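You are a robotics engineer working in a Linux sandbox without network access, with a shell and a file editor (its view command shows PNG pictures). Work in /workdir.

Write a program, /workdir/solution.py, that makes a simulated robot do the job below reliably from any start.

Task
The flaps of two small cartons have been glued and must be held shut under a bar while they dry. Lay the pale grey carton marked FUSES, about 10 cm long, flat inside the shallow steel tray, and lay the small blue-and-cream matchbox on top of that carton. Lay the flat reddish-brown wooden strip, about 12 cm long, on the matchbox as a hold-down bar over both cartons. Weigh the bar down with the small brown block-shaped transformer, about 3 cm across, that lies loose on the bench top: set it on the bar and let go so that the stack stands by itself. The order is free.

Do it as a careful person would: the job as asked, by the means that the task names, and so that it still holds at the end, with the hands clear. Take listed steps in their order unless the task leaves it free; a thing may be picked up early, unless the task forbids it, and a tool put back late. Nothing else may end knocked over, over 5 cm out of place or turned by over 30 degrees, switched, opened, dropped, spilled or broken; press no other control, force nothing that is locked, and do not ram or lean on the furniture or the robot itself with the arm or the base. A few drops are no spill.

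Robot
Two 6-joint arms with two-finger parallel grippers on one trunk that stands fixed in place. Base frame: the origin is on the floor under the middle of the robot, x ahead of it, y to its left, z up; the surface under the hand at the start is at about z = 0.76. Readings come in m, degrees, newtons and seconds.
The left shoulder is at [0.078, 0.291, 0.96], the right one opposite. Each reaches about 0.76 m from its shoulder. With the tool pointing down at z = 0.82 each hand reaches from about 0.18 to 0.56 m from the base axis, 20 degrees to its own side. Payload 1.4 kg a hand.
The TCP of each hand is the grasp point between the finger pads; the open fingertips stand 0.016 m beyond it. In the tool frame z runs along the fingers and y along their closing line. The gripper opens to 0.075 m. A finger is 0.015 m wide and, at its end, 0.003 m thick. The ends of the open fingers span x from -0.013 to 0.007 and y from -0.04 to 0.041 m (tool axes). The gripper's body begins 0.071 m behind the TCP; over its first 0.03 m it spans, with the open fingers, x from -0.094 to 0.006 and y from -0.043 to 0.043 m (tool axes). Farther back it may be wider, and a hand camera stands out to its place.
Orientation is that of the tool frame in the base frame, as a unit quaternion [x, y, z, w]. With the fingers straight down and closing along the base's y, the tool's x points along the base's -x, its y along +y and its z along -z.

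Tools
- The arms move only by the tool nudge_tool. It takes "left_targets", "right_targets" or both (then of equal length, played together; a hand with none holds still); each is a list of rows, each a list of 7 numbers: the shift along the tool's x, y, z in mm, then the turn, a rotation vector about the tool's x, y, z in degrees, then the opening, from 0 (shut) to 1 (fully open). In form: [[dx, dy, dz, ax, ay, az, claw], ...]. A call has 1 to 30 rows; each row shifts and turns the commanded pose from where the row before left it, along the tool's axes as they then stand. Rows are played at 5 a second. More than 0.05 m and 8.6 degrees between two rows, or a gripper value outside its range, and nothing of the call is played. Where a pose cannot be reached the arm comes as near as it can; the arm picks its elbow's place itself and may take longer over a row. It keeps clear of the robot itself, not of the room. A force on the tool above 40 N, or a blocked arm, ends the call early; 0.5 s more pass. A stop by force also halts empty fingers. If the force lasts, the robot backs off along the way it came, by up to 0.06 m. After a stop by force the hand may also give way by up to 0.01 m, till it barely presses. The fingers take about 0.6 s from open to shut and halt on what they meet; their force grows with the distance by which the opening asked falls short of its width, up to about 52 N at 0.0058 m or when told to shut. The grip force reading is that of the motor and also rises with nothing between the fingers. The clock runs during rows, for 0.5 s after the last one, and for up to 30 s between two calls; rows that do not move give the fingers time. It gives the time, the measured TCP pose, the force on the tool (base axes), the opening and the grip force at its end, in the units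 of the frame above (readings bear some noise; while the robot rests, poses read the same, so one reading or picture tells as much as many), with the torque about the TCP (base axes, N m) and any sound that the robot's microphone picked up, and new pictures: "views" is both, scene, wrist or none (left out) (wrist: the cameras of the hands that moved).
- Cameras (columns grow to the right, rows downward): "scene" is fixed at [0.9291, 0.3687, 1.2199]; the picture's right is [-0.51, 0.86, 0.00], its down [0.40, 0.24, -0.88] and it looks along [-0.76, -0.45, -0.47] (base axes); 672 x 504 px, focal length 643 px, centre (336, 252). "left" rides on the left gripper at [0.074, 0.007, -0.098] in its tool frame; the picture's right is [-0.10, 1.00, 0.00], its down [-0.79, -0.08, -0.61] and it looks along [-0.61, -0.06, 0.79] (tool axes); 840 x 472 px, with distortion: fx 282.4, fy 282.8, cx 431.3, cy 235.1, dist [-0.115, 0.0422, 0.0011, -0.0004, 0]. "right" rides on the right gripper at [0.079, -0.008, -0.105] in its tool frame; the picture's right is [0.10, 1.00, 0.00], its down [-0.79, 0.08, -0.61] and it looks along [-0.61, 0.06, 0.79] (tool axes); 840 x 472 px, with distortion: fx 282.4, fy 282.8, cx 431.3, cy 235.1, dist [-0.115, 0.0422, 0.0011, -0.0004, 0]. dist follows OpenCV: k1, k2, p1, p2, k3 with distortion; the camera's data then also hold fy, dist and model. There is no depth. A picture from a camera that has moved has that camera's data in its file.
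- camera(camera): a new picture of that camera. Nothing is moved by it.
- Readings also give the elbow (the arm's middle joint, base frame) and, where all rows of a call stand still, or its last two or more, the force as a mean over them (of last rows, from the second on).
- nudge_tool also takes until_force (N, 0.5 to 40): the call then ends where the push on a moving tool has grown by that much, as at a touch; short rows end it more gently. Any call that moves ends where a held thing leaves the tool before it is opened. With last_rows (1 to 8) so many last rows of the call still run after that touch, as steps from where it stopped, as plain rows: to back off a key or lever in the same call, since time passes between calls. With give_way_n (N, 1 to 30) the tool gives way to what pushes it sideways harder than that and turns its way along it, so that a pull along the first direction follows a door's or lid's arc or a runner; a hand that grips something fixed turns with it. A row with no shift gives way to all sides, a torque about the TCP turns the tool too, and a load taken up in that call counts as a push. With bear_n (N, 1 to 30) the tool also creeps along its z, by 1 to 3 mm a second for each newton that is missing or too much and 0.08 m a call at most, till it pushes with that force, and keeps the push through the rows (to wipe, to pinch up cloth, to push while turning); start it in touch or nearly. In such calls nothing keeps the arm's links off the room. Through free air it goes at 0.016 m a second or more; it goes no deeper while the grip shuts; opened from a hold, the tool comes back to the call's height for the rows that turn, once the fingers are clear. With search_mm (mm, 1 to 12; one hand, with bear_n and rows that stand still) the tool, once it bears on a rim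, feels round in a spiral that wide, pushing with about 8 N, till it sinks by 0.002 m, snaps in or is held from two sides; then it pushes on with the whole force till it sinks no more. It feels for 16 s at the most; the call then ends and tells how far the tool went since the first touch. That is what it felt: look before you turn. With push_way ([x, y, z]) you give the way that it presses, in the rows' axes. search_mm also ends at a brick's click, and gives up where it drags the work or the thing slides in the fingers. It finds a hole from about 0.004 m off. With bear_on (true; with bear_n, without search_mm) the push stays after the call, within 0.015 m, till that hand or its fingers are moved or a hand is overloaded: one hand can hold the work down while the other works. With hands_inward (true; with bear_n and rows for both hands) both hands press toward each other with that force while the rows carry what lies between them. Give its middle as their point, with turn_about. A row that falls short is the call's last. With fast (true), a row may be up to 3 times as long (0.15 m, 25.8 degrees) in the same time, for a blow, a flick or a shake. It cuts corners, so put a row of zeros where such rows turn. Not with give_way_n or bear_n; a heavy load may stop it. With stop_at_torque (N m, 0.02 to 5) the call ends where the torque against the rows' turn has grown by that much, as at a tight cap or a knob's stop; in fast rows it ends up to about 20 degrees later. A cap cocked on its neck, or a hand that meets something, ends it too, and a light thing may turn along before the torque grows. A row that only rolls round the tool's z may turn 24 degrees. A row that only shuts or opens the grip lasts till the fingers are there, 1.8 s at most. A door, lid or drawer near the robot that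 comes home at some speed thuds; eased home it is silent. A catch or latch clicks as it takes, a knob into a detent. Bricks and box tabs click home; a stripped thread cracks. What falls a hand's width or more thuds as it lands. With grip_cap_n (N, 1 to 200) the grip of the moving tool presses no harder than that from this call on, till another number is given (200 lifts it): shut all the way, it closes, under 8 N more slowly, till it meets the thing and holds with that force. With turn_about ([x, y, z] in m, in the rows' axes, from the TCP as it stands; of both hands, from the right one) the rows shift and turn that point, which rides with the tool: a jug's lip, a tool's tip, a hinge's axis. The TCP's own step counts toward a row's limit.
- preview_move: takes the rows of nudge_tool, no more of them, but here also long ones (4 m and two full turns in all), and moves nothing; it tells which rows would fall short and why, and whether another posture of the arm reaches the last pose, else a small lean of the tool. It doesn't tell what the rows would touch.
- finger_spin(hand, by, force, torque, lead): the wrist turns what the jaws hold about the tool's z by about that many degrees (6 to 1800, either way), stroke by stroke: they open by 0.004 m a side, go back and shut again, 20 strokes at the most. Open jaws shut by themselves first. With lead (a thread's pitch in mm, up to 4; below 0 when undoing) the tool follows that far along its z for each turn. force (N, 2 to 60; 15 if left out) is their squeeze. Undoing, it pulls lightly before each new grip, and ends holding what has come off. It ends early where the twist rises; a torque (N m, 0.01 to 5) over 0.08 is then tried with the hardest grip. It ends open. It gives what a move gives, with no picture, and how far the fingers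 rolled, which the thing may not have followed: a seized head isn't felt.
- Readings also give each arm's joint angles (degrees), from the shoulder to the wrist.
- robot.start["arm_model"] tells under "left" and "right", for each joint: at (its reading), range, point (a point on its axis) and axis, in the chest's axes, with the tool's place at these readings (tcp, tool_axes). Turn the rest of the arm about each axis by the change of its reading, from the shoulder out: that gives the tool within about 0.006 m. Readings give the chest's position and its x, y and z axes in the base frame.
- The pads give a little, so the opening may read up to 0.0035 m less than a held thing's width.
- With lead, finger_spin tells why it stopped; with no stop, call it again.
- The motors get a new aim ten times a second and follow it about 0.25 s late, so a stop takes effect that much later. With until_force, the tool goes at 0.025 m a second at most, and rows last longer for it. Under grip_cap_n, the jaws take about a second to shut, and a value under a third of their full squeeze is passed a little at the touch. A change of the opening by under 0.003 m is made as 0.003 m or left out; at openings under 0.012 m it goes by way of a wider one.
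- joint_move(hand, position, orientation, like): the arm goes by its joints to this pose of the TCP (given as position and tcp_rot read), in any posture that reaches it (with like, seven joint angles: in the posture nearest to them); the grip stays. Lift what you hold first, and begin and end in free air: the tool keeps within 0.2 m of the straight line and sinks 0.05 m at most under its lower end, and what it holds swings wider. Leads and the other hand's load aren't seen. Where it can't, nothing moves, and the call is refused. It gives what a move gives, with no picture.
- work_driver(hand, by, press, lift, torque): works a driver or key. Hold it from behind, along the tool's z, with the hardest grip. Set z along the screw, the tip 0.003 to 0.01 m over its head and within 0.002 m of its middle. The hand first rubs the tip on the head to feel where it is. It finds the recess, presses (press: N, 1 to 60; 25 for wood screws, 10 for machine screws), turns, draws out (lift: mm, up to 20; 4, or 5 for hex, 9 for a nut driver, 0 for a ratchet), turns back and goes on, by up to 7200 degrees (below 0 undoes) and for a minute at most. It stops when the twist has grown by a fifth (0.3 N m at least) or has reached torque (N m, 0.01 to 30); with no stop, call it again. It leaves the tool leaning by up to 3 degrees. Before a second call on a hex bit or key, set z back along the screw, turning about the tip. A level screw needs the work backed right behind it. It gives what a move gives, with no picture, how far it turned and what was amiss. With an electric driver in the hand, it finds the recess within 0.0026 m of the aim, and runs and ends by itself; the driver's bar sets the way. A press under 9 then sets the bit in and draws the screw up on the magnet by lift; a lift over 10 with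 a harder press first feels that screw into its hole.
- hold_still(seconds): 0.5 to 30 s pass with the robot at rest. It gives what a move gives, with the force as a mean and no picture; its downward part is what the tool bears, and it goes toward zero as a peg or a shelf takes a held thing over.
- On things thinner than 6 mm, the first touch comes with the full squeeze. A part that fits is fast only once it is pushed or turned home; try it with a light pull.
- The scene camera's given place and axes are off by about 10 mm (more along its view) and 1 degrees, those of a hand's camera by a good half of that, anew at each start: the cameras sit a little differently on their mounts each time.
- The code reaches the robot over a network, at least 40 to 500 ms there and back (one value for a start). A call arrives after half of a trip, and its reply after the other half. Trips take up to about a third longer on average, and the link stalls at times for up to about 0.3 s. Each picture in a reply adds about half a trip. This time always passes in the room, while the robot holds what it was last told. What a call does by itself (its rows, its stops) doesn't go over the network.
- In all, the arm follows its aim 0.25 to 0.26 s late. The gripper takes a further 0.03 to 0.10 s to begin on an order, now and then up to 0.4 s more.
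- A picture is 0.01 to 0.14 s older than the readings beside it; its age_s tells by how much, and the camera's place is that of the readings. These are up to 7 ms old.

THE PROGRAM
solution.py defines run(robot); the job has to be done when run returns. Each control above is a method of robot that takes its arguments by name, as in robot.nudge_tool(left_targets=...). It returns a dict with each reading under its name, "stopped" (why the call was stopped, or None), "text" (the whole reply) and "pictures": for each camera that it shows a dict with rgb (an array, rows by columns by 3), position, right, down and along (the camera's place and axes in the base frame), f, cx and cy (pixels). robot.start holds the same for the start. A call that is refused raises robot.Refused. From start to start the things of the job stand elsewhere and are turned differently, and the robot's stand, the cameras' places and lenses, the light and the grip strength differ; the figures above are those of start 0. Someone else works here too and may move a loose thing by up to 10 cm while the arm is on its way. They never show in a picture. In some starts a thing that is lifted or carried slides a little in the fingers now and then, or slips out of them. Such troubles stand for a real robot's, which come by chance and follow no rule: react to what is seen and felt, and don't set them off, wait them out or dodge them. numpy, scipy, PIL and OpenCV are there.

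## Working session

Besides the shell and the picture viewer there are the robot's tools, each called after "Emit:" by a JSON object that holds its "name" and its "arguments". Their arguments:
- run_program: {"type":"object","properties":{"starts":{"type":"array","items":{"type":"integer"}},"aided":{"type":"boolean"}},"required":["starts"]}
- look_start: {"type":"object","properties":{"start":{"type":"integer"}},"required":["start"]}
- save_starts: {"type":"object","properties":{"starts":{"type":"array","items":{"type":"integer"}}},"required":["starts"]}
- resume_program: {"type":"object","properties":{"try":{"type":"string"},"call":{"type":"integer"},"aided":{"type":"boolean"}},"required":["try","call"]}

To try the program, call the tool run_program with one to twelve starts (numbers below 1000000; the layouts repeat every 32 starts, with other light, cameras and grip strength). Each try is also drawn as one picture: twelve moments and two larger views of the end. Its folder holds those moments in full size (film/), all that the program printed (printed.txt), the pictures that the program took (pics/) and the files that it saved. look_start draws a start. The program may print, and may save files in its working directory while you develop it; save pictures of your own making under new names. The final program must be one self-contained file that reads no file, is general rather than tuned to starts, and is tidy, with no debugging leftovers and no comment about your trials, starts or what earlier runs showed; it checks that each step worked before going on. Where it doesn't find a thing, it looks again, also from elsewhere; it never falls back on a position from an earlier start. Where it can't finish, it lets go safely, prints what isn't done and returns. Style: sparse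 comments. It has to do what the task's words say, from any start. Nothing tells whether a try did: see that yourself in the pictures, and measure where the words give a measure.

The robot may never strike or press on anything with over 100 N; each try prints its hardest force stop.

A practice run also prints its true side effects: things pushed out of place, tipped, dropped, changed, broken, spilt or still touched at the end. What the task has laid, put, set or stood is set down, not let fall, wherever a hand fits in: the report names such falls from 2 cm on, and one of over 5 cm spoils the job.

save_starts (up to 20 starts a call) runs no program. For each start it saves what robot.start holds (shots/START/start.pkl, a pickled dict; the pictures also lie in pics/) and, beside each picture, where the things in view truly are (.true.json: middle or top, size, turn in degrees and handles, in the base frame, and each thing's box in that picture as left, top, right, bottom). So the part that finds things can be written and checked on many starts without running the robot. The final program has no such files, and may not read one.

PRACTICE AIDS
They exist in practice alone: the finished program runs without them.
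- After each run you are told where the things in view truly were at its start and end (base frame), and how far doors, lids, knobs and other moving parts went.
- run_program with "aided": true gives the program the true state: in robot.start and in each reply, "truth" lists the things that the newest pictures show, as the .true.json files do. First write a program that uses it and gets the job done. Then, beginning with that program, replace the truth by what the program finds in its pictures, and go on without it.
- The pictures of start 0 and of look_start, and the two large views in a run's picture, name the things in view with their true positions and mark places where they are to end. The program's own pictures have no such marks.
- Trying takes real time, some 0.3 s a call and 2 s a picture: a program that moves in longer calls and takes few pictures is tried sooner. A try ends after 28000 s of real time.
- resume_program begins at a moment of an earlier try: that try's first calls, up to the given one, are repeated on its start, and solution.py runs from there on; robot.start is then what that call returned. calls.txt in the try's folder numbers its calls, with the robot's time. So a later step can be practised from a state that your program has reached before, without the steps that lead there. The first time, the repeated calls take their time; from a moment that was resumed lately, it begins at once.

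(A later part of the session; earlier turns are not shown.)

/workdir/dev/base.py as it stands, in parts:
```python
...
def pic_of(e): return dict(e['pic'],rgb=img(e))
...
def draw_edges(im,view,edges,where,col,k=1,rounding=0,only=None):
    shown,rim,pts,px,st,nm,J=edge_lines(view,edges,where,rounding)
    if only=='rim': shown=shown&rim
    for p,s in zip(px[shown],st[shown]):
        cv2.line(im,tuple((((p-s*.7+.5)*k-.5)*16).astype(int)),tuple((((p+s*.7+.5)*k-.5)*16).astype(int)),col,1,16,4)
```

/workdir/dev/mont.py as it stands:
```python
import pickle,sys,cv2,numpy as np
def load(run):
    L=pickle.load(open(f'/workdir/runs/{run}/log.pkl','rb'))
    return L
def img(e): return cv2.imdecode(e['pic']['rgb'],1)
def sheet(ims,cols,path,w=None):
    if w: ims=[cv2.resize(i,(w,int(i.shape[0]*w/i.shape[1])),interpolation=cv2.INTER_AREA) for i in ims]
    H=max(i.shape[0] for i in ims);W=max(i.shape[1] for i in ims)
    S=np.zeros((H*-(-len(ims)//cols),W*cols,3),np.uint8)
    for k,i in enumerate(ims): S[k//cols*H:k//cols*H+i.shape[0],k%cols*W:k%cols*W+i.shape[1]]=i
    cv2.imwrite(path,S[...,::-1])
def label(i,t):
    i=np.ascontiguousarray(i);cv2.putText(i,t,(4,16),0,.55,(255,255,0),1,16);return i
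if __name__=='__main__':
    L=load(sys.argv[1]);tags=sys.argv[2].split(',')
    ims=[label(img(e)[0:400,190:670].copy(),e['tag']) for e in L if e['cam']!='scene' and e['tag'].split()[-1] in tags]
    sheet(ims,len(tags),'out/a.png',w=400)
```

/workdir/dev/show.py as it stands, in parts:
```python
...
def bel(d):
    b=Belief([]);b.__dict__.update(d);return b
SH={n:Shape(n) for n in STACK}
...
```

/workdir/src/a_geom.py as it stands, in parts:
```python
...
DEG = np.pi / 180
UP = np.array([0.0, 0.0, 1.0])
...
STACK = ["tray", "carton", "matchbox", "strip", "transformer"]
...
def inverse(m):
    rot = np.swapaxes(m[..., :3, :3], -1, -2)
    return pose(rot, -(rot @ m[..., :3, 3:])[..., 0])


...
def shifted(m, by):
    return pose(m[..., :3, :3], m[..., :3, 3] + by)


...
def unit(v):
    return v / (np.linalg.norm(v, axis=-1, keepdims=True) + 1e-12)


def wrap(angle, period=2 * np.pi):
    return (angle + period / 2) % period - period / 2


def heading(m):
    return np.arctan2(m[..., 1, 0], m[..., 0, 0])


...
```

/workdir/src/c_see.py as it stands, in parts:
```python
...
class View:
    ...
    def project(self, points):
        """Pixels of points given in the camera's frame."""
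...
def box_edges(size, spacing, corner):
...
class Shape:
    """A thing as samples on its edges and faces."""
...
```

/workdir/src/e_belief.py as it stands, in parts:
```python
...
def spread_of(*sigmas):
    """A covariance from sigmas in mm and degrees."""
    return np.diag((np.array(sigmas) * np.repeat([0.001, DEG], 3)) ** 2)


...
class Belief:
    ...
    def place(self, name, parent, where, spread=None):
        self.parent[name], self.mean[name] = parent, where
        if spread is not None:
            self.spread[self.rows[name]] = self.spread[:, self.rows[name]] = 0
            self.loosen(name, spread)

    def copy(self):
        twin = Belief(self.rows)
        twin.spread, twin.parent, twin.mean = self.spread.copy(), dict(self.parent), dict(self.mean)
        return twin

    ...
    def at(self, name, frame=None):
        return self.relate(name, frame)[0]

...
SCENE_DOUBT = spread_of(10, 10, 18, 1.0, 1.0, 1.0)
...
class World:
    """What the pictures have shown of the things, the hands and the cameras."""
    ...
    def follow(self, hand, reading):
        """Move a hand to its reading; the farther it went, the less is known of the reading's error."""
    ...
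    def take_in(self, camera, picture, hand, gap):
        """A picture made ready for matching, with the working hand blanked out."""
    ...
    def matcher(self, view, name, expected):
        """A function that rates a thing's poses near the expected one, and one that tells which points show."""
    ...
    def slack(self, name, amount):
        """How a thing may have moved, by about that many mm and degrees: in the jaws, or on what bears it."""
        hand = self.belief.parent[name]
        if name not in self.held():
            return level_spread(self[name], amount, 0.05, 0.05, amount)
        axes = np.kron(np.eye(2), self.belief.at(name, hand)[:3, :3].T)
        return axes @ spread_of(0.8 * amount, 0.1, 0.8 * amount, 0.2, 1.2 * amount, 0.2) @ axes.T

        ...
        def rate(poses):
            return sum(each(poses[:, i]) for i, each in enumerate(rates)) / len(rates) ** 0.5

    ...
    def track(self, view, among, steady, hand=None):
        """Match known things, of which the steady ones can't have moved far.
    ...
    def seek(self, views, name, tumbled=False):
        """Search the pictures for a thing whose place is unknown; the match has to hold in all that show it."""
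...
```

View /workdir/out/a.png

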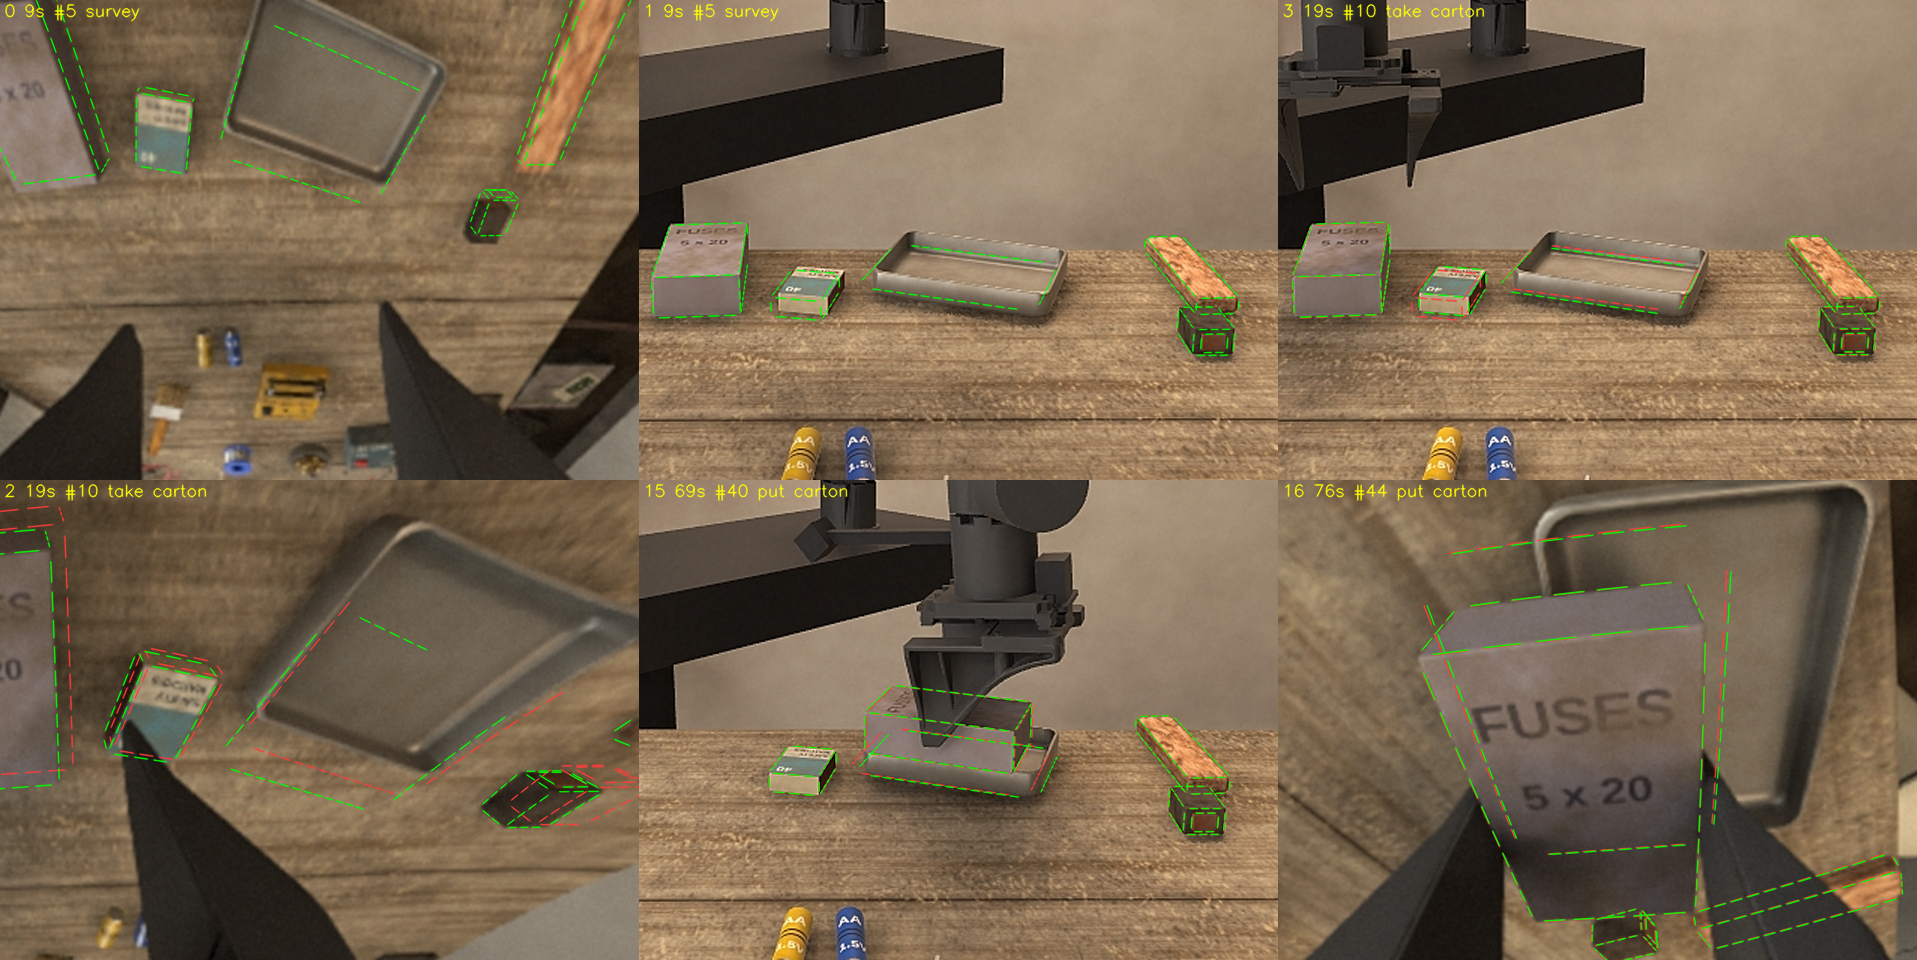

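```bash
cd /workdir; head -60 runs/019_start66/o.txt | cut -c1-220; cat dev/base.py
```

```text
0s #0 search tray @0
   .0s #0 survey  @0
   .seek tray True [423 45 770] up [0. 0. 1.] on None best 2.11 2.07 2.06 2.03 true [425 64 770] 0
   .seek carton True [277 -74 775] up [0. 0. 1.] on None best 2.39 2.39 2.37 2.36 true [287 -76 775] 0
   .seek matchbox True [352 -42 767] up [0. 0. 1.] on None best 2.44 2.43 2.42 2.29 true [361 -36 767] 0
   .seek strip True [531 183 766] up [0. 0. 1.] on None best 2.17 2.16 2.16 2.15 true [534 187 766] 0
   .seek transformer True [592 91 769] up [ 0. -0.  1.] on None best 1.96 1.95 1.95 1.95 true [594 99 769] 0
9s #5 take carton @2
   plan left lean -5 w 0.06 gap 0.075 cost 1.4
   . 3 s  tray+ 1.43/1.45/1.45 v1.0 carto+ 2.14/2.14 v1.0 strip+ 2.28/2.28 v0.9 match+ 2.37/2.39 v1.0 trans+ 2.02/2.04 v1.0
   . 2 l  carto+ 2.29/2.29 v1.0 tray- 0.89/1.00 v1.0 match+ 1.81/1.82 v0.8 trans+ 1.77/1.80 v1.0
   . 5 s  tray+ 1.39/1.41/1.41 v1.0 carto+ 2.16/2.16 v1.0 strip+ 2.28/2.28 v0.9 match+ 2.37/2.37 v1.0 trans+ 2.00/1.98 v1.0
   . 4 l  carto+ 2.19/2.19 v1.0 tray- 0.88/0.85 v0.9 match+ 1.75/1.76 v0.7
   . 7 s  tray+ 1.39/1.40/1.40 v1.0 carto+ 2.18/2.18 v1.0 strip+ 2.27/2.26 v0.9 match+ 2.34/2.34 v1.0 trans+ 1.97/1.97 v1.0
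   . 6 l  carto+ 2.08/2.08 v1.0 tray- 0.88/0.68 v0.9 match+ 1.88/1.88 v0.7
   .lined [-1 1 -2] [-0.2  0.2  0.3] E [ 3.2 -3.7  0.  -3.2  0.6 -0.9]
   .down 43s #23 True [0 0 -1]
   . 9 s  tray+ 1.41/1.42/1.42 v1.0 carto+ 2.18/2.19 v1.0 strip+ 2.27/2.27 v0.9 match+ 2.29/2.30 v1.0 trans+ 2.02/2.01 v1.0
   . 8 l  carto+ 2.16/2.16 v1.0 tray- 0.64/0.71 v0.8 match+ 1.77/1.78 v0.7
   low [0 0 -1]
   . 10 l  carto+ 2.97/2.96 v0.8
   . 11 s  tray+ 1.41/1.41/1.41 v1.0 carto+ 2.19/2.19 v0.7 strip+ 2.27/2.27 v0.9 match+ 2.30/2.29 v1.0 trans+ 2.03/2.03 v1.0
   . 10 l  tray- 0.89/0.94 v0.9 match+ 1.88/1.89 v0.8
   .  holds [-3 0 15] lean -4.9 gap 0.0596
52s #31 put carton @12
   . 12 l  carto+ 2.30/2.29 v0.8
   . 13 s  tray+ 1.52/1.53 v1.0 carto+ 2.26/2.26 v0.8 strip+ 2.33/2.33 v0.9 match+ 2.40/2.40 v1.0 trans+ 2.04/2.05 v1.0
   . 12 l  tray? 0.84/0.91 v0.4 strip+ 1.99/1.99 v0.4
   .  holds [-3 0 15] lean -5.0 gap 0.0596
   . 14 l  carto+ 2.30/2.30 v0.8
   . 15 s  tray+ 1.45/2.11 v0.6 carto+ 2.25/2.24 v0.8 strip+ 2.32/2.32 v0.9 match+ 2.41/2.41 v1.0 trans+ 2.04/2.03 v1.0
   . 14 l  tray? 0.29/0.72 v0.3 match? 2.21 v0.2 strip+ 1.99/1.99 v0.3 trans+ 1.62/1.64 v0.9
   .  holds [-3 0 15] lean -5.6 gap 0.0596
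   . 16 l  carto+ 2.26/2.26 v0.8
   . 17 s  tray+ 2.07/2.07 v0.6 carto+ 2.16/2.16 v0.8 strip+ 2.31/2.32 v0.9 match+ 2.44/2.44 v1.0 trans+ 2.00/2.00 v1.0
   . 16 l  tray- 0.62/0.61 v0.5 strip+ 1.95/1.96 v0.3 trans+ 1.75/1.76 v0.6
   UPSET 76s #44 the tray is not where it was
76s #44 recover  @18
   . 18 l  carto+ 2.27/2.27 v0.8
   . 19 s  tray+ 1.42/1.54/1.55 v0.7 carto+ 2.24/2.24 v0.8 strip+ 2.32/2.33 v0.9 match+ 2.42/2.41 v1.0 trans+ 2.06/2.05 v1.0
   . 18 l  tray? 0.38/0.68 v0.3 strip+ 2.00/2.02 v0.3 trans+ 2.18/2.22 v0.3
84s #49 put carton @20
   . 20 l  carto+ 2.29/2.28 v0.8
   . 21 s  tray+ 1.51/1.54 v1.0 carto+ 2.26/2.26 v0.8 strip+ 2.33/2.34 v0.9 match+ 2.41/2.41 v1.0 trans+ 2.05/2.02 v1.0
   . 20 l  tray? 0.42/0.62 v0.4 strip+ 1.93/1.94 v0.4
   .  holds [-3 0 14] lean -5.6 gap 0.0596
   . 22 l  carto+ 2.30/2.31 v0.8
   . 23 s  tray+ 2.09/2.09 v0.6 carto+ 2.24/2.25 v0.8 strip+ 2.32/2.32 v0.9 match+ 2.44/2.44 v1.0 trans+ 2.03/2.03 v1.0
   . 22 l  tray? 0.19/0.52 v0.3 strip+ 1.97/2.00 v0.4 trans+ 1.71/1.71 v0.8
   .  holds [-3 0 14] lean -5.7 gap 0.0596
   . 24 l  carto+ 2.26/2.26 v0.8
   . 25 s  tray+ 2.09/2.09 v0.6 carto+ 2.23/2.23 v0.8 strip+ 2.32/2.32 v0.9 match+ 2.42/2.42 v1.0 trans+ 2.01/2.02 v1.0
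   . 24 l  tray- 0.15/0.56 v0.5 strip+ 1.93/1.93 v0.4 trans+ 1.64/1.63 v0.6
   UPSET 104s #62 the tray is not where it was
104s #62 recover  @26
   . 26 l  carto+ 2.27/2.28 v0.8
   . 27 s  tray+ 1.45/1.56/1.57 v0.7 carto+ 2.22/2.22 v0.8 strip+ 2.32/2.32 v0.9 match+ 2.41/2.41 v1.0 trans+ 2.07/2.05 v1.0
   . 26 l  tray? 0.33/0.94 v0.3 strip+ 1.97/1.99 v0.3 trans+ 2.16/2.17 v0.3
111s #67 put carton @28
   . 28 l  carto+ 2.27/2.27 v0.8
import sys,glob,pickle,time,os
sys.path.insert(0,'/workdir/dev')
for _f in sorted(glob.glob('/workdir/src/*.py')):
    exec(compile(open(_f).read(),_f,'exec'))
from mont import load,img,sheet,label
np.set_printoptions(precision=1,suppress=True,linewidth=170)
def pic_of(e): return dict(e['pic'],rgb=img(e))
def start_entries(s):
    d=pickle.load(open(f'/workdir/shots/{s}/start.pkl','rb'));o=[]
    for c in('scene','left','right'):
        a='left' if c=='scene' else c
        o.append(dict(cam=c,pic=d['pictures'][c],read=pose(Rotation.from_quat(d[a+'_tcp_rot']).as_matrix(),d[a+'_position']),gap=d[a+'_finger_gap']))
    return o
def draw_edges(im,view,edges,where,col,k=1,rounding=0,only=None):
    shown,rim,pts,px,st,nm,J=edge_lines(view,edges,where,rounding)
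    if only=='rim': shown=shown&rim
    for p,s in zip(px[shown],st[shown]):
        cv2.line(im,tuple((((p-s*.7+.5)*k-.5)*16).astype(int)),tuple((((p+s*.7+.5)*k-.5)*16).astype(int)),col,1,16,4)
```

```bash
cd /workdir/dev; cat t_look.py; cat t_job0.py; cat mont.py | head -30; cat ed.py
```

```text
# python t_look.py RUN i,j,k : redo single looks from the logged belief with the current code
from show import *
L=load(sys.argv[1]);ims=[];k=float(sys.argv[3]) if len(sys.argv)>3 else 1.33
S={};old=World.sight
def sight(s,v,n,*a):
    r=old(s,v,n,*a);S.setdefault((v.frame[0],n[:5]),[]).append('%.2f'%r.merit);return r
World.sight=sight
for i in map(int,sys.argv[2].split(',')):
    e=L[i];hand=e['hand'];W=World();W.finger_fits.update({'left':9,'right':9});W.casts[hand]=list(e['casts'][:-1]);W.casts['scene']=list(L[i+1]['casts'][:-1])
    for n in STACK:
        if e['belief']['parent'].get(n)==hand:
            j=i
            while L[j]['belief']['parent'].get(n)==hand: j-=2
            W.belief=bel(L[j+1]['after']).copy();W.take_in(hand,pic_of(L[j]),hand,L[j]['gap']);W.grip(n,hand)
    W.belief=bel(e['belief']).copy();vs=[W.take_in(x['cam'],pic_of(x),hand,x['gap']) for x in L[i:i+2]];S.clear()
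    E=lambda:step_between(np.eye(4),W.belief.mean[hand])*np.repeat([1e3,1/DEG],3)
    print(i,'E',E(),'sd',np.sqrt(np.diag(W.belief.doubt(hand,hand+' reading')))*np.repeat([1e3,1/DEG],3),'q',solve_joints(np.array([.06,.3 if hand=='left' else -.3,.96]),e['read'])[0]/DEG);print('  ',W.check(vs),'\n  ',' '.join('%s.%s %s'%(*a,'/'.join(b)) for a,b in S.items()),'\n   E',E())
    for x in L[i:i+2]:
        ims.append(label(render(dict(x,after=vars(W.belief)),k*(1 if x is e else 2),int(640/k/(1 if x is e else 2)),int(480/k/(1 if x is e else 2)),True),'%d %s'%(i,x['tag'])))
sheet(ims[::2]+ims[1::2],len(ims)//2,'/workdir/out/a.png')
from truecam import *
class Fake:
    Refused=type('Refused',(Exception,),{})
    def __init__(s,k): s.start=pickle.load(open(f'/workdir/shots/{k}/start.pkl','rb'))
def one(k):
    f=Fake(k);j=Job(f);W=j.world;t=time.time();T=entries(f'shot{k}')[0]['T']
    W.follow('left',j.arm.read)
    vs=[W.take_in(c,f.start['pictures'][c],'left',j.arm.gap) for c in('left','scene')]
    W.take_stock(vs,False);t1=time.time();W.take_stock(vs,False);t2=time.time()
    P=np.array([W[n][:2,3]-T[n][0][:2,3] for n in STACK if n in W]);m=np.median(P,0)
    return (k,[(n[:3],int(np.linalg.norm(W[n][:2,3]-T[n][0][:2,3]-m)*1e3),int(abs(wrap(heading(W[n])-heading(T[n][0]),np.pi))/DEG)) if n in W else None for n in STACK],'%.1f %.1f'%(t1-t,t2-t1))
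with mp.Pool(2) as P:
    for r in P.map(one,range(20)): print(*r)
import pickle,sys,cv2,numpy as np
def load(run):
    L=pickle.load(open(f'/workdir/runs/{run}/log.pkl','rb'))
    return L
def img(e): return cv2.imdecode(e['pic']['rgb'],1)
def sheet(ims,cols,path,w=None):
    if w: ims=[cv2.resize(i,(w,int(i.shape[0]*w/i.shape[1])),interpolation=cv2.INTER_AREA) for i in ims]
    H=max(i.shape[0] for i in ims);W=max(i.shape[1] for i in ims)
    S=np.zeros((H*-(-len(ims)//cols),W*cols,3),np.uint8)
    for k,i in enumerate(ims): S[k//cols*H:k//cols*H+i.shape[0],k%cols*W:k%cols*W+i.shape[1]]=i
    cv2.imwrite(path,S[...,::-1])
def label(i,t):
    i=np.ascontiguousarray(i);cv2.putText(i,t,(4,16),0,.55,(255,255,0),1,16);return i
if __name__=='__main__':
    L=load(sys.argv[1]);tags=sys.argv[2].split(',')
    ims=[label(img(e)[0:400,190:670].copy(),e['tag']) for e in L if e['cam']!='scene' and e['tag'].split()[-1] in tags]
    sheet(ims,len(tags),'out/a.png',w=400)
def sub(path, old, new):
    path='/workdir/'+path;s=open(path).read(); assert s.count(old)==1,(path,old,s.count(old)); open(path,'w').write(s.replace(old,new))
def between(path, a, b, new):
    path='/workdir/'+path;s=open(path).read(); assert s.count(a)==1,(a,s.count(a)); i=s.index(a); j=s.index(b,i) if b else len(s); open(path,'w').write(s[:i]+new+s[j:])
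```

```bash
cd /workdir/dev; export OMP_NUM_THREADS=1 OPENBLAS_NUM_THREADS=1; cat > t_first.py <<'EOF'
# python t_first.py RUN : replay the first survey, listing the trials of seek for the tray
from show import *
L=load(sys.argv[1]);W=World();hand=L[0]['hand']
W.follow(hand,L[0]['read'])
vs=[W.take_in(x['cam'],pic_of(x),hand,x['gap']) for x in L[:2]]
old=World.sight
def sight(s,v,n,*a):
    r=old(s,v,n,*a)
    if n=='tray':
        w=s[v.frame]@r.where;print(v.frame[0],'%.2f seen %.2f'%(r.merit,r.seen),w[:3,3]*1e3,'%.0f'%(wrap(heading(w),np.pi)/DEG))
    return r
World.sight=sight
print(W.seek(vs,'tray'),W['tray'][:3,3]*1e3,L[0]['T']['tray'][0][:3,3]*1e3,heading(L[0]['T']['tray'][0])/DEG)
EOF
python t_first.py 019_start66
```

```text
l 2.07 seen 0.92 [422.5  51.2 764.5] 24
l 2.11 seen 0.92 [423.2  51.2 763.1] 24
s 1.31 seen 1.00 [407.3  44.1 769.4] 25
s 1.43 seen 1.00 [426.8  21.1 783.7] 25
l 1.18 seen 0.00 [  69.9 -445.9  808.9] -21
l 0.00 seen 0.00 [  69.9 -445.9  808.9] -21
s 0.00 seen 0.00 [ 120. -420.  770.] -0
l 0.96 seen 0.00 [  77.6 -212.5  771.4] 31
l 0.40 seen 0.00 [  76.1 -213.7  780.4] 31
s 0.69 seen 0.08 [ 123.2 -293.4  779.8] -46
l 0.98 seen 0.73 [ 818.8 -229.5  800.2] -53
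l 1.23 seen 0.66 [ 821.4 -223.8  800.5] -46
l 1.11 seen 0.53 [652.6 291.2 762.2] 40
l 1.16 seen 0.54 [657.6 293.9 756.6] 40
s 0.34 seen 0.94 [537.7 364.9 799.5] -37
s 1.45 seen 1.00 [429.1  19.8 784.7] 26
s 1.45 seen 1.00 [432.1  15.6 786.9] 25
l 2.03 seen 0.92 [421.5  51.2 766.1] 24
l 2.06 seen 0.92 [422.   51.2 765.1] 24
s 1.00 seen 0.50 [ 112.8 -169.7  767.1] 84
s 1.37 seen 0.46 [  97.8 -182.7  765.2] 84
l 0.51 seen 0.00 [ 103.  -157.9  778.1] -88
s 0.57 seen 0.82 [202.4  53.4 802. ] -68
s 0.19 seen 0.47 [ 96.2  48.  767.5] -27
True [423.   44.6 770. ] [425.  64. 770.] 25.999999999999996
```

```bash
cd /workdir/dev; export OMP_NUM_THREADS=1 OPENBLAS_NUM_THREADS=1; cat truecam.py; cat t_rim.py; cat runs.txt | head; cat t_shares.py
```

```text
# fit the true camera of every logged picture against the true things; cache in out/cams.pkl
from base import *
import json,multiprocessing as mp
cv2.setNumThreads(1)
TN={'fuse box':'carton','parts tray':'tray','matchbox':'matchbox','wooden offcut':'strip','small transformer':'transformer'}
SH={n:Shape(n) for n in STACK}
def truth_poses(tr):
    return {TN[t['name']]:(pose(turn(2,(t['yaw']+(0 if TN[t['name']] in('tray','strip') else 90))*DEG),t['centre']),t.get('tilt',0)) for t in tr if t['name'] in TN}
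def entries(run):
    if run.startswith('shot'):
        s=int(run[4:]);o=start_entries(s);T={}
        for e in o: T.update(truth_poses(json.load(open(f'/workdir/shots/{s}/pics/000_{e["cam"]}.true.json'))['things']))
        return [dict(e,tag='start',held=None,T=T) for e in o]
    o=[];T={}
    for e in load(run):
        if 'belief' in e: o.append(dict(e,held=next((n for n,p in e['belief']['parent'].items() if n in STACK and p in('left','right')),None)));continue
        T=dict(T,**truth_poses(e['truth']));o.append(dict(e,T=T))
    return o
def view_of(e): return View(e['pic'] if e['pic']['rgb'].ndim==3 else pic_of(e))
def cover_hand(v,hand,gap,margin=2.5):
    for f in finger_points(gap,FINGER[:,0]):
        for a in range(len(f)-1): v.cover(carry(hand,f[a:a+2].reshape(-1,3)),margin)
    v.cover(carry(hand,box_points((.1,.13,.03),1)+[-.043,0,-.078]),margin)
RUNS=[f'shot{s}' for s in range(20)]+[r[14:] for r in sorted(glob.glob('/workdir/runs/00[369]_*'))]
def fit_mount(B,v,cam,gap,rng,first):
    E=finger_edges(gap);W=B.at(cam,cam+' camera');S=B.doubt(cam,cam+' camera');w=W
    if first:
        sh,rim,pts,px,st,nm,J=edge_lines(v,E,W);k=sh&rim&(px[:,1]<350);L=v.colour[...,0].copy()
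        def rate(P):
            uv=v.project(carry(P,E[k,0]));return 2*np.clip(look_up(L,uv+2.5*nm[k])-look_up(L,uv-2.5*nm[k]),-.2,.6)[...,0].mean(1)
        w=best_pose(rate,W,S,rng)
    w,I,p,ag=fit_edges(v,E,w,W,S,lambda p:v.project(p)[:,1]<350,dark=True)
    if ag>.45: B.learn(cam,cam+' camera',w,I,p)
    return ag
def work(run):
    es=entries(run);rng=np.random.default_rng(0);out=[]
    B=Belief(['scene camera','left','right','left camera','right camera',*STACK]);last={};done={};casts={}
    for e in es:
        c=e['cam']
        if c=='scene' or e['held'] or (done.get(c,0)>=4): continue
        if e['tag'].split()[-1] not in('start','survey','hover','parked') and 'belief' not in e: continue
        v=view_of(e)
        if c+' camera' not in B.mean:
            B.place(c+' read',None,e['read']);B.place(c,c+' read',np.eye(4),spread_of(6,6,6,3,3,3));B.place(c+' camera',c,inverse(e['read'])@v.stated,spread_of(4,4,7,.6,.6,.6))
        done[c]=done.get(c,0)+(fit_mount(B,v,c,e['gap'],rng,not done.get(c))>.45)
    for e in es:
        c=e['cam'];v=view_of(e);cam=c+' camera'
        if c=='scene':
            if cam not in B.mean: B.place(cam,None,v.stated,spread_of(10,10,18,1,1,1))
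        else:
            B.place(c+' read',None,e['read'])
            d=step_between(last.get(c,e['read']),e['read']);m=min(1,np.linalg.norm(d[:3])/.15+np.linalg.norm(d[3:])/1.5)
            B.loosen(c,spread_of(*[1+5*m]*3,*[.5+2*m]*3));last[c]=e['read']
            cover_hand(v,B.at(c,cam),e['gap'])
        T={n:w for n,(w,tilt) in e['T'].items()}
        for n,w in T.items(): B.place(n,None,w,spread_of(.4,.4,.4,.2,.2,.4))
        bench,share=v.bench_colour(B.at(cam));casts.setdefault(c,[]).append([*bench[1:],share**3+1e-9]);k=np.array(casts[c]);bench[1:]=np.average(k[:,:2],0,k[:,2])
        v.interpret(bench);res={};R={};C=B.at(cam)
        for n in STACK:
            if n not in T or n==e['held'] or e['T'][n][1]>1: continue
            W=B.at(n,cam);sh=SH[n]
            if W[2,3]<.05 or np.abs(W[:2,3]/W[2,3]).max()>1.8: continue
            boxes=[(b,np.array(s)+(.006 if o==e['held'] else .001)) for o in T if o!=n for b,s in solids(o,B.at(o,cam))]
            us=lambda p,boxes=boxes:~np.any([behind(p,b,s) for b,s in boxes]+[np.zeros(len(p),bool)],0)
            ke,ks=us(carry(W,sh.rough[:,0])),us(carry(W,sh.spots[:,0]))
            if ke.sum()<6: continue
            rate=sh.rater(v,ke,ks)
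            if rate(W[None],True)[-1][0]>.35: R[n]=(rate,us)
        if R:
            C=best_pose(lambda P:sum(r(inverse(P)@T[n]) for n,(r,_) in R.items())/len(R)**.5,C,B.doubt(cam),rng,900)
            B0=B.copy();B.learn(cam,None,C,np.linalg.inv(spread_of(1,1,1,.4,.4,.4)));fits={}
            for n,(rate,us) in R.items():
                W=B.at(n,cam);w,I,p,ag=fit_edges(v,SH[n].fine,W,W,B.doubt(n,cam),us,SH[n].rounding,SH[n].bright_line)
                res[n]=(ag,*[float(x[0]) for x in rate(w[None],True)])
                if ag>.4 and res[n][4]>.25: fits[n]=(w,I,p)
            B=B0
            for n,f in fits.items(): B.learn(n,cam,*f)
        out.append(dict(cam=B.at(cam),E=B.mean.get(c),mount=B.mean[cam],bench=bench,share=share,res=res,doubt=np.sqrt(np.diag(B.doubt(cam if c=='scene' else c)))))
    return out
if __name__=='__main__':
    with mp.Pool(2) as P: R=dict(zip(RUNS,P.map(work,RUNS,1)))
    pickle.dump(R,open('/workdir/out/cams.pkl','wb'))
    for n in STACK:
        for sc in(0,1):
            a=np.array([o['res'][n] for r in R for o in R[r] if n in o['res'] and (o['E'] is None)==sc])
            print(n,'scene' if sc else 'wrist',len(a),*[f'{k} '+str((np.percentile(a[:,i],[5,25,50])*100).astype(int)) for i,k in enumerate(['agree','in','within','out','edge'])])
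from bench1 import *
UP=np.array([0,0,1.])
size=np.array(SIZES['tray'])-.003;rim=box_edges(size,.011,.011);rim=rim[rim[:,0,2]>.49*size[2]];side=rim[:,2]+rim[:,3]-UP;rim[:,2],rim[:,3]=side+.02*UP,-side+.02*UP
def w3(run):
    out=[]
    for i,(e,o) in enumerate(zip(entries(run),C[run])):
        if i%2 or 'tray' not in o['res'] or len(o['res'])<3 or (e['cam']!='scene' and max(o['doubt'][:3])>.002): continue
        W,v=prepared(e,o);w=W.belief.at('tray','cam');sh,r,pts,px,st,nm,J=edge_lines(v,rim,w,.0015)
        boxes=[(b,np.array(s)+.003) for n in e['T'] if n!='tray' for b,s in solids(n,W.belief.at(n,'cam'))]
        k=sh&~np.any([behind(pts,*b) for b in boxes],0)&(look_up(v.free,px)[:,0]>.9)
        if k.sum()<3: continue
        sc=np.linalg.norm(J[k,:3],axis=1)/1e3;out_=J[k,:3]/sc[:,None]/1e3
        for bl in(0,1):
            off,S,_=edge_strength(v,px[k],st[k],nm[k],8,np.full(k.sum(),bl));f,m=nearest_peaks(off,S,np.zeros(k.sum()),3.)
            out+=list(np.c_[np.full(k.sum(),e['cam']=='scene'),np.full(k.sum(),bl),f/sc,m,(out_*side[k]).sum(1),out_[:,2],sc])
    return out
with mp.Pool(2) as P: A=np.array(sum(P.map(w3,RUNS[20:],1),[]))
np.set_printoptions(precision=2)
for s in(0,1):
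  for bl in(0,1):
    for lo,hi in((-1,-.7),(-.7,0),(0,.7),(.7,1)):
      for a,b in((0,1.5),(1.5,9)):
        k=(A[:,0]==s)&(A[:,1]==bl)&(A[:,4]>lo)&(A[:,4]<hi)&(A[:,6]>a)&(A[:,6]<b)
        if k.sum()>50: print('scene' if s else 'wrist','line',bl,(lo,hi),'px/mm',a,k.sum(),'off mm',np.percentile(A[k,2],[10,25,50,75,90]),'strength',np.percentile(A[k,3],[25,50]))
010_start1 010_start2 010_start3 010_start4 014_start11 014_start13 014_start14 014_start19 014_start5 014_start6 014_start8 015_start6 015_start8 015_start9
from show import *
ims=[]
for run,i in [('009_start3',31),('009_start3',33),('009_start1',26),('009_start1',40)]:
    e=load(run)[i];v=View(pic_of(e));B=bel(e['after']);b,_=v.bench_colour(B.at(e['cam']+' camera'));c=np.array(e['casts']);b[1:]=np.average(c[:,:2],0,c[:,2]);v.interpret(b)
    s=v.shares;im=(np.dstack([s['carton']+s['strip'],s['tray']+s['strip']*.5,s['matchbox']+s['transformer']*.5+s['carton']*.6]).clip(0,1)*255).astype(np.uint8)
    r=np.linalg.norm(v.ridges,axis=-1);r=np.dstack([r*255]*3).astype(np.uint8)
    ims+=[x[0:330,230:630] for x in(img(e),im,r)]
sheet(ims,6,'../out/a.png',w=330)
```

```bash
cd /workdir/dev; export OMP_NUM_THREADS=1 OPENBLAS_NUM_THREADS=1; cat > t_66.py <<'EOF'
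from show import *
L=load(sys.argv[1]);W=World();hand=L[0]['hand']
W.follow(hand,L[0]['read'])
vs=[W.take_in(x['cam'],pic_of(x),hand,x['gap']) for x in L[:2]]
T=L[0]['T'];v=vs[1]
for n in STACK: W.belief.place(n,None,T[n][0],spread_of(.3,.3,.3,.1,.1,.3))
print(W.track(v,STACK[1:],STACK[1:]))
w=W.belief.at('tray',v.frame);rate,un=W.matcher(v,'tray',w)
print('rough at truth',rate(w[None]));r=W.sight(v,'tray',w,spread_of(.5,.5,.5,.1,.1,.3));print(r.merit,rate(r.where[None]))
for d in range(-10,45,3):
    cam=W[v.frame];way=unit((cam[:3,3]-W['tray'][:3,3])*[1,1,0]);ww=inverse(cam)@shifted(W['tray'],way*d/1e3);r=W.sight(v,'tray',ww,spread_of(.5,.5,.5,.1,.1,.3));print(d,'%.2f %.2f'%(rate(ww[None])[0],r.merit))
s=v.shares;im=(np.dstack([s['carton']+s['strip'],s['tray']+s['strip']*.5,s['matchbox']+s['transformer']*.5+s['carton']*.6]).clip(0,1)*255).astype(np.uint8)
r=np.linalg.norm(v.ridges,axis=-1);r=np.dstack([r*255]*3).astype(np.uint8)
c=v.project(w[:3,3]).astype(int);o=[]
for x in(img(L[1]),im,r):
    x=cv2.resize(x,None,fx=3,fy=3,interpolation=cv2.INTER_CUBIC)
    if x is not r and o: draw_edges(x,v,SH['tray'].rough,w,(255,0,0),3)
    o.append(x[(c[1]-60)*3:(c[1]+60)*3,(c[0]-100)*3:(c[0]+100)*3])
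sheet(o,3,'../out/a.png')
EOF
python t_66.py 019_start66
```

```text
({'strip', 'transformer', 'carton', 'matchbox'}, set())
rough at truth [0.5]
1.1267564971690367 [0.5]
-10 0.28 0.41
-7 0.39 0.67
-4 0.51 1.01
-1 0.53 1.10
2 0.46 1.01
5 0.40 1.02
8 0.38 0.89
11 0.39 0.70
14 0.38 0.65
17 0.44 0.61
20 0.53 0.65
23 0.57 0.72
26 0.54 0.80
29 0.52 0.84
32 0.58 1.15
35 0.63 1.31
38 0.61 1.31
41 0.49 1.19
44 0.39 0.75
```

View /workdir/out/a.png

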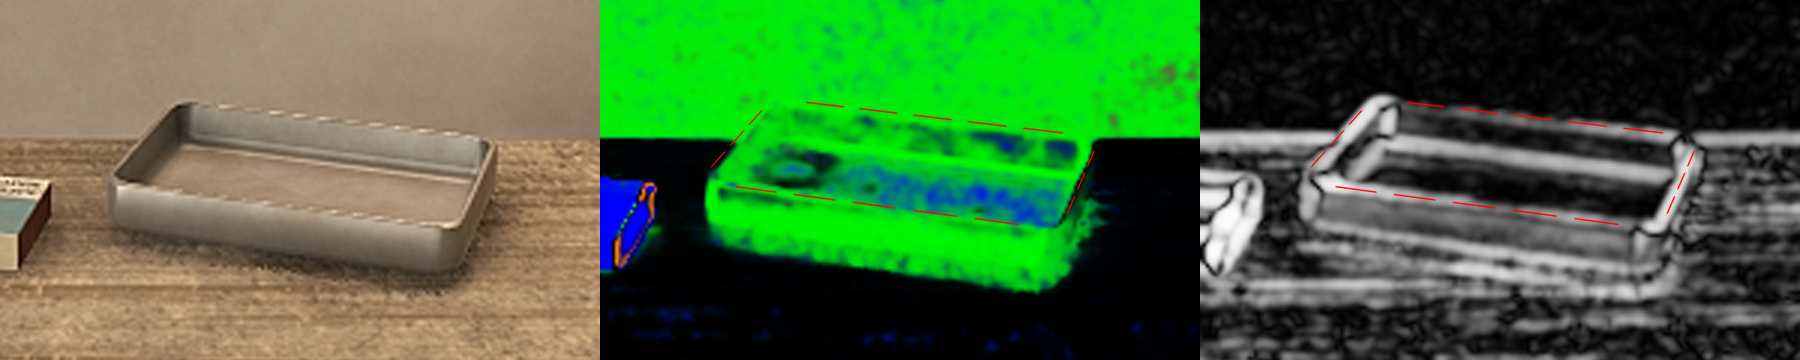

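```bash
cd /workdir/dev; export OMP_NUM_THREADS=1 OPENBLAS_NUM_THREADS=1; ls ../runs | wc -l; cat > trayset.py <<'EOF'
# cache of scene views with the camera anchored on the true things
from show import *
import multiprocessing as mp
cv2.setNumThreads(1)
def anchored(run,i):
    L=load(run);e=L[i];W=World();hand=e['hand'];W.finger_fits.update(left=9,right=9)
    W.belief=bel(e.get('after',e['belief'])).copy();T=e['T']
    if any(n not in T for n in STACK): return
    W.casts['scene']=list(e['casts'][:-1])
    W.belief.place('scene camera',None,W['scene camera'],SCENE_DOUBT*.5)
    for n in STACK: W.belief.place(n,None,T[n][0],spread_of(.3,.3,.3,.1,.1,.3))
    v=W.take_in('scene',pic_of(e),hand,e['gap'])
    f=W.track(v,STACK[1:],STACK[1:])[0]
    if len(f)<3: return
    return dict(run=run,i=i,belief=vars(W.belief))
def job(run):
    try:
        L=load(run)
        if 'belief' not in L[0]: return []
        k=[1]+[i for i,e in enumerate(L) if e['cam']=='scene' and 'survey' in e['tag'] and i>1][:1]
        return [x for x in (anchored(run,i) for i in k) if x]
    except Exception as ex: print(run,repr(ex));return []
def restore(d):
    e=load(d['run'])[d['i']];W=World();W.finger_fits.update(left=9,right=9);W.belief=bel(d['belief']).copy();W.casts['scene']=list(e['casts'][:-1])
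    return W,W.take_in('scene',pic_of(e),e['hand'],e['gap']),e
if __name__=='__main__':
    runs=[r[14:] for r in sorted(glob.glob('/workdir/runs/01[0-9]_*'))]
    seen={r.split('_')[1]:r for r in runs}
    with mp.Pool(2) as P: R=sum(P.map(job,list(seen.values()),1),[])
    pickle.dump(R,open('../out/trayset.pkl','wb'));print(len(R))
    o=[]
    for d in [d for d in R if d['i']==1]:
        W,v,e=restore(d);c=v.project(W.belief.at('tray',v.frame)[:3,3]).astype(int)
        o.append(label(cv2.getRectSubPix(img(e),(210,120),(float(c[0]),float(c[1]))),d['run'][9:]))
    sheet(o,8,'../out/a.png',w=240)
EOF
time python trayset.py
```

```text
79
87
real	0m43.136s
user	1m12.519s
sys	0m4.064s
```

View /workdir/out/a.png

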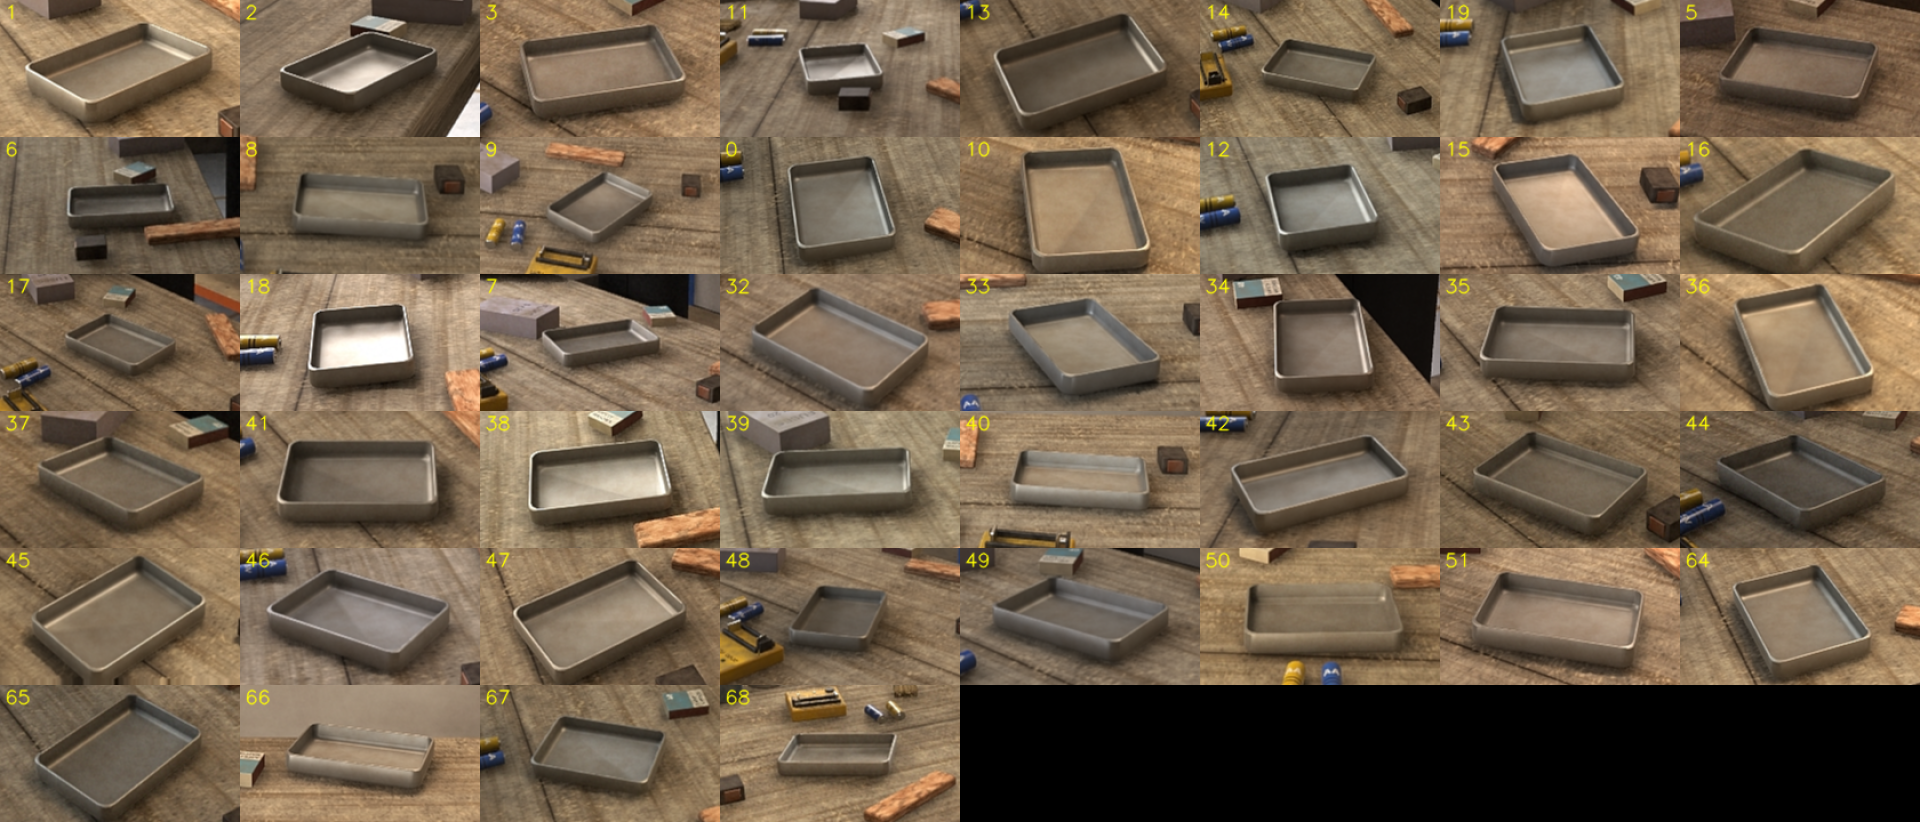

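```bash
cd /workdir/dev; export OMP_NUM_THREADS=1 OPENBLAS_NUM_THREADS=1; cat > t_tray2.py <<'EOF'
from trayset import *
R=pickle.load(open('../out/trayset.pkl','rb'))
def ring(inset,z,sign,spacing=.026):
    size=np.array([.13-2*inset,.09-2*inset,.02]);e=box_edges(size,spacing,.011);e=e[e[:,0,2]>.0098]
    side=e[:,2]+e[:,3]-UP;e[:,0,2]=z;e[:,2]=e[:,3]=sign*side;return e
base=Shape('tray').rough
V={'A':[], 'floor':[ring(.004,-.005,-1)], 'foot':[ring(.001,-.009,1)], 'both':[ring(.004,-.005,-1),ring(.001,-.009,1)]}
def one(d):
    W,v,e=restore(d);o=[]
    cam=W[v.frame];way=unit((cam[:3,3]-W['tray'][:3,3])*[1,1,0]);side=np.cross(UP,way)
    g=np.mgrid[-50:51:2,-14:15:2].reshape(2,-1).T
    P=inverse(cam)@shifted(W['tray'],g@np.array([way,side])/1e3);far=np.linalg.norm(g,axis=1)>12
    for k,x in V.items():
        W.shapes['tray'].rough=np.concatenate([base,*x]);w=W.belief.at('tray',v.frame);r=W.matcher(v,'tray',w)[0](P)
        o.append((r[~far].max(),r[far].max(),*g[~far][r[~far].argmax()]))
    return o
if __name__=='__main__':
    with mp.Pool(2) as P: A=np.array(P.map(one,R))
    np.set_printoptions(precision=2)
    for first in (True,False):
        k=np.array([(d['i']==1)==first for d in R])
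        for j,n in enumerate(V):
            a=A[k,j];print(first,n,'true',np.percentile(a[:,0],[0,10,50]),'margin',np.percentile(a[:,0]-a[:,1],[0,5,20,50]),'off',np.percentile(a[:,2],[5,50,95]))
    print([A[i] for i,d in enumerate(R) if '66' in d['run']])
EOF
time python t_tray2.py
```

```text
True A true [0.53 1.15 1.34] margin [-0.18  0.11  0.25  0.33] off [-2.  0.  2.]
True floor true [0.55 1.15 1.29] margin [-0.03  0.16  0.22  0.31] off [-2.  0.  4.]
True foot true [0.56 1.09 1.25] margin [-0.08  0.08  0.21  0.27] off [-2.  0.  2.]
True both true [0.56 1.08 1.24] margin [-0.03  0.11  0.2   0.27] off [-2.  0.  4.]
False A true [0.75 1.04 1.31] margin [-0.07  0.08  0.19  0.28] off [-2.  0.  4.]
False floor true [0.75 1.02 1.28] margin [-0.09  0.09  0.16  0.27] off [-2.   0.   3.8]
False foot true [0.66 0.87 1.22] margin [-0.18  0.06  0.15  0.26] off [-2.   0.   3.8]
False both true [0.66 0.87 1.22] margin [-0.19  0.07  0.15  0.26] off [-2.   0.   3.8]
[array([[ 0.53,  0.71, -2.  ,  0.  ],
       [ 0.55,  0.58, -2.  ,  0.  ],
       [ 0.56,  0.64, -4.  ,  0.  ],
       [ 0.56,  0.59, -4.  ,  0.  ]])]
real	0m11.638s
user	0m21.038s
sys	0m1.369s
```

```bash
cd /workdir/dev; export OMP_NUM_THREADS=1 OPENBLAS_NUM_THREADS=1; cat > t_tray3.py <<'EOF'
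from trayset import *
R=pickle.load(open('../out/trayset.pkl','rb'))
if len(sys.argv)>1: R=[x for x in (anchored('019_start66',i) for i in (1,3,13,15,17,19,23,25,27,31,33)) if x]
def ring(inset,z,sign,spacing=.026):
    size=np.array([.13-2*inset,.09-2*inset,.02]);e=box_edges(size,spacing,.011);e=e[e[:,0,2]>.0098]
    side=e[:,2]+e[:,3]-UP;e[:,0,2]=z;e[:,2]=e[:,3]=sign*side;return e
S=Shape('tray');base,fine=S.rough,S.fine
V={'A':([],[]), 'floor rough':([ring(.004,-.005,-1)],[]), 'floor both':([ring(.004,-.005,-1)],[ring(.0045,-.0045,-1,.011)])}
def one(d):
    W,v,e=restore(d);o=[]
    cam=W[v.frame];way=unit((cam[:3,3]-W['tray'][:3,3])*[1,1,0]);side=np.cross(UP,way)
    for k,(x,y) in V.items():
        W.shapes['tray'].rough=np.concatenate([base,*x]);W.shapes['tray'].fine=np.concatenate([fine,*y]);w=W.belief.at('tray',v.frame)
        r=W.sight(v,'tray',w,W.slack('tray',2),400);off=((cam@r.where)-W['tray'])[:3,3]*1e3;f=0
        for dd in(-30,-20,20,30,40):
            q=W.sight(v,'tray',inverse(cam)@shifted(W['tray'],way*dd/1e3),W.slack('tray',4),400)
            if np.linalg.norm((cam@q.where-W['tray'])[:3,3])>.012: f=max(f,q.merit)
        o.append((r.merit,f,off@way,off@side,r.seen))
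    return o
if __name__=='__main__':
    with mp.Pool(2) as P: A=np.array(P.map(one,R))
    np.set_printoptions(precision=2)
    if len(sys.argv)>1:
        for d,a in zip(R,A): print(d['i'],*a[:,:2],a[0,4].round(2))
        sys.exit()
    for first in (True,False):
        k=np.array([(d['i']==1)==first for d in R])
        for j,n in enumerate(V):
            a=A[k,j];print(first,n,'true',np.percentile(a[:,0],[0,10,50]),'false',np.percentile(a[:,1],[50,90,100]),'margin',np.percentile(a[:,0]-a[:,1],[0,5,20,50]),'off',np.percentile(a[:,2],[5,50,95]))
EOF
time python t_tray3.py; python t_tray3.py 66
```

```text
True A true [1.19 1.94 2.18] false [1.3  1.52 1.72] margin [-0.22  0.59  0.69  0.87] off [-0.52  0.59  1.56]
True floor rough true [1.19 1.9  2.15] false [1.24 1.39 1.65] margin [-0.09  0.63  0.75  0.91] off [-0.51  0.58  1.6 ]
True floor both true [1.18 1.8  1.98] false [1.1  1.33 1.53] margin [0.11 0.6  0.66 0.87] off [-0.32  0.8   1.82]
False A true [1.59 1.8  2.09] false [1.3  1.47 1.75] margin [0.06 0.32 0.62 0.85] off [-0.83  0.42  1.37]
False floor rough true [1.51 1.74 2.07] false [1.21 1.4  1.63] margin [0.12 0.29 0.64 0.85] off [-0.84  0.44  1.39]
False floor both true [1.46 1.7  1.97] false [1.15 1.36 1.67] margin [0.09 0.28 0.61 0.81] off [-0.97  0.63  1.89]
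1 [1.19 1.41] [1.19 1.28] [1.18 1.06] 1.0
3 [1.17 1.43] [1.22 1.26] [1.19 1.07] 1.0
13 [1.24 1.48] [1.25 1.32] [1.3  1.15] 1.0
15 [1.54 1.6 ] [1.36 1.52] [1.31 1.38] 0.17
17 [1.78 2.03] [1.66 1.97] [1.61 1.86] 0.54
19 [1.78 1.51] [1.74 1.27] [1.66 1.16] 0.62
23 [1.59 2.05] [1.45 2.  ] [1.39 1.9 ] 0.13
25 [1.88 2.04] [1.78 1.98] [1.74 1.87] 0.54
27 [1.84 1.54] [1.8  1.36] [1.73 1.17] 0.62
31 [1.67 1.99] [1.47 1.87] [1.4 1.8] 0.13
33 [1.62 2.08] [1.52 2.03] [1.41 1.92] 0.15
real	0m52.773s
user	1m37.631s
sys	0m1.808s
```

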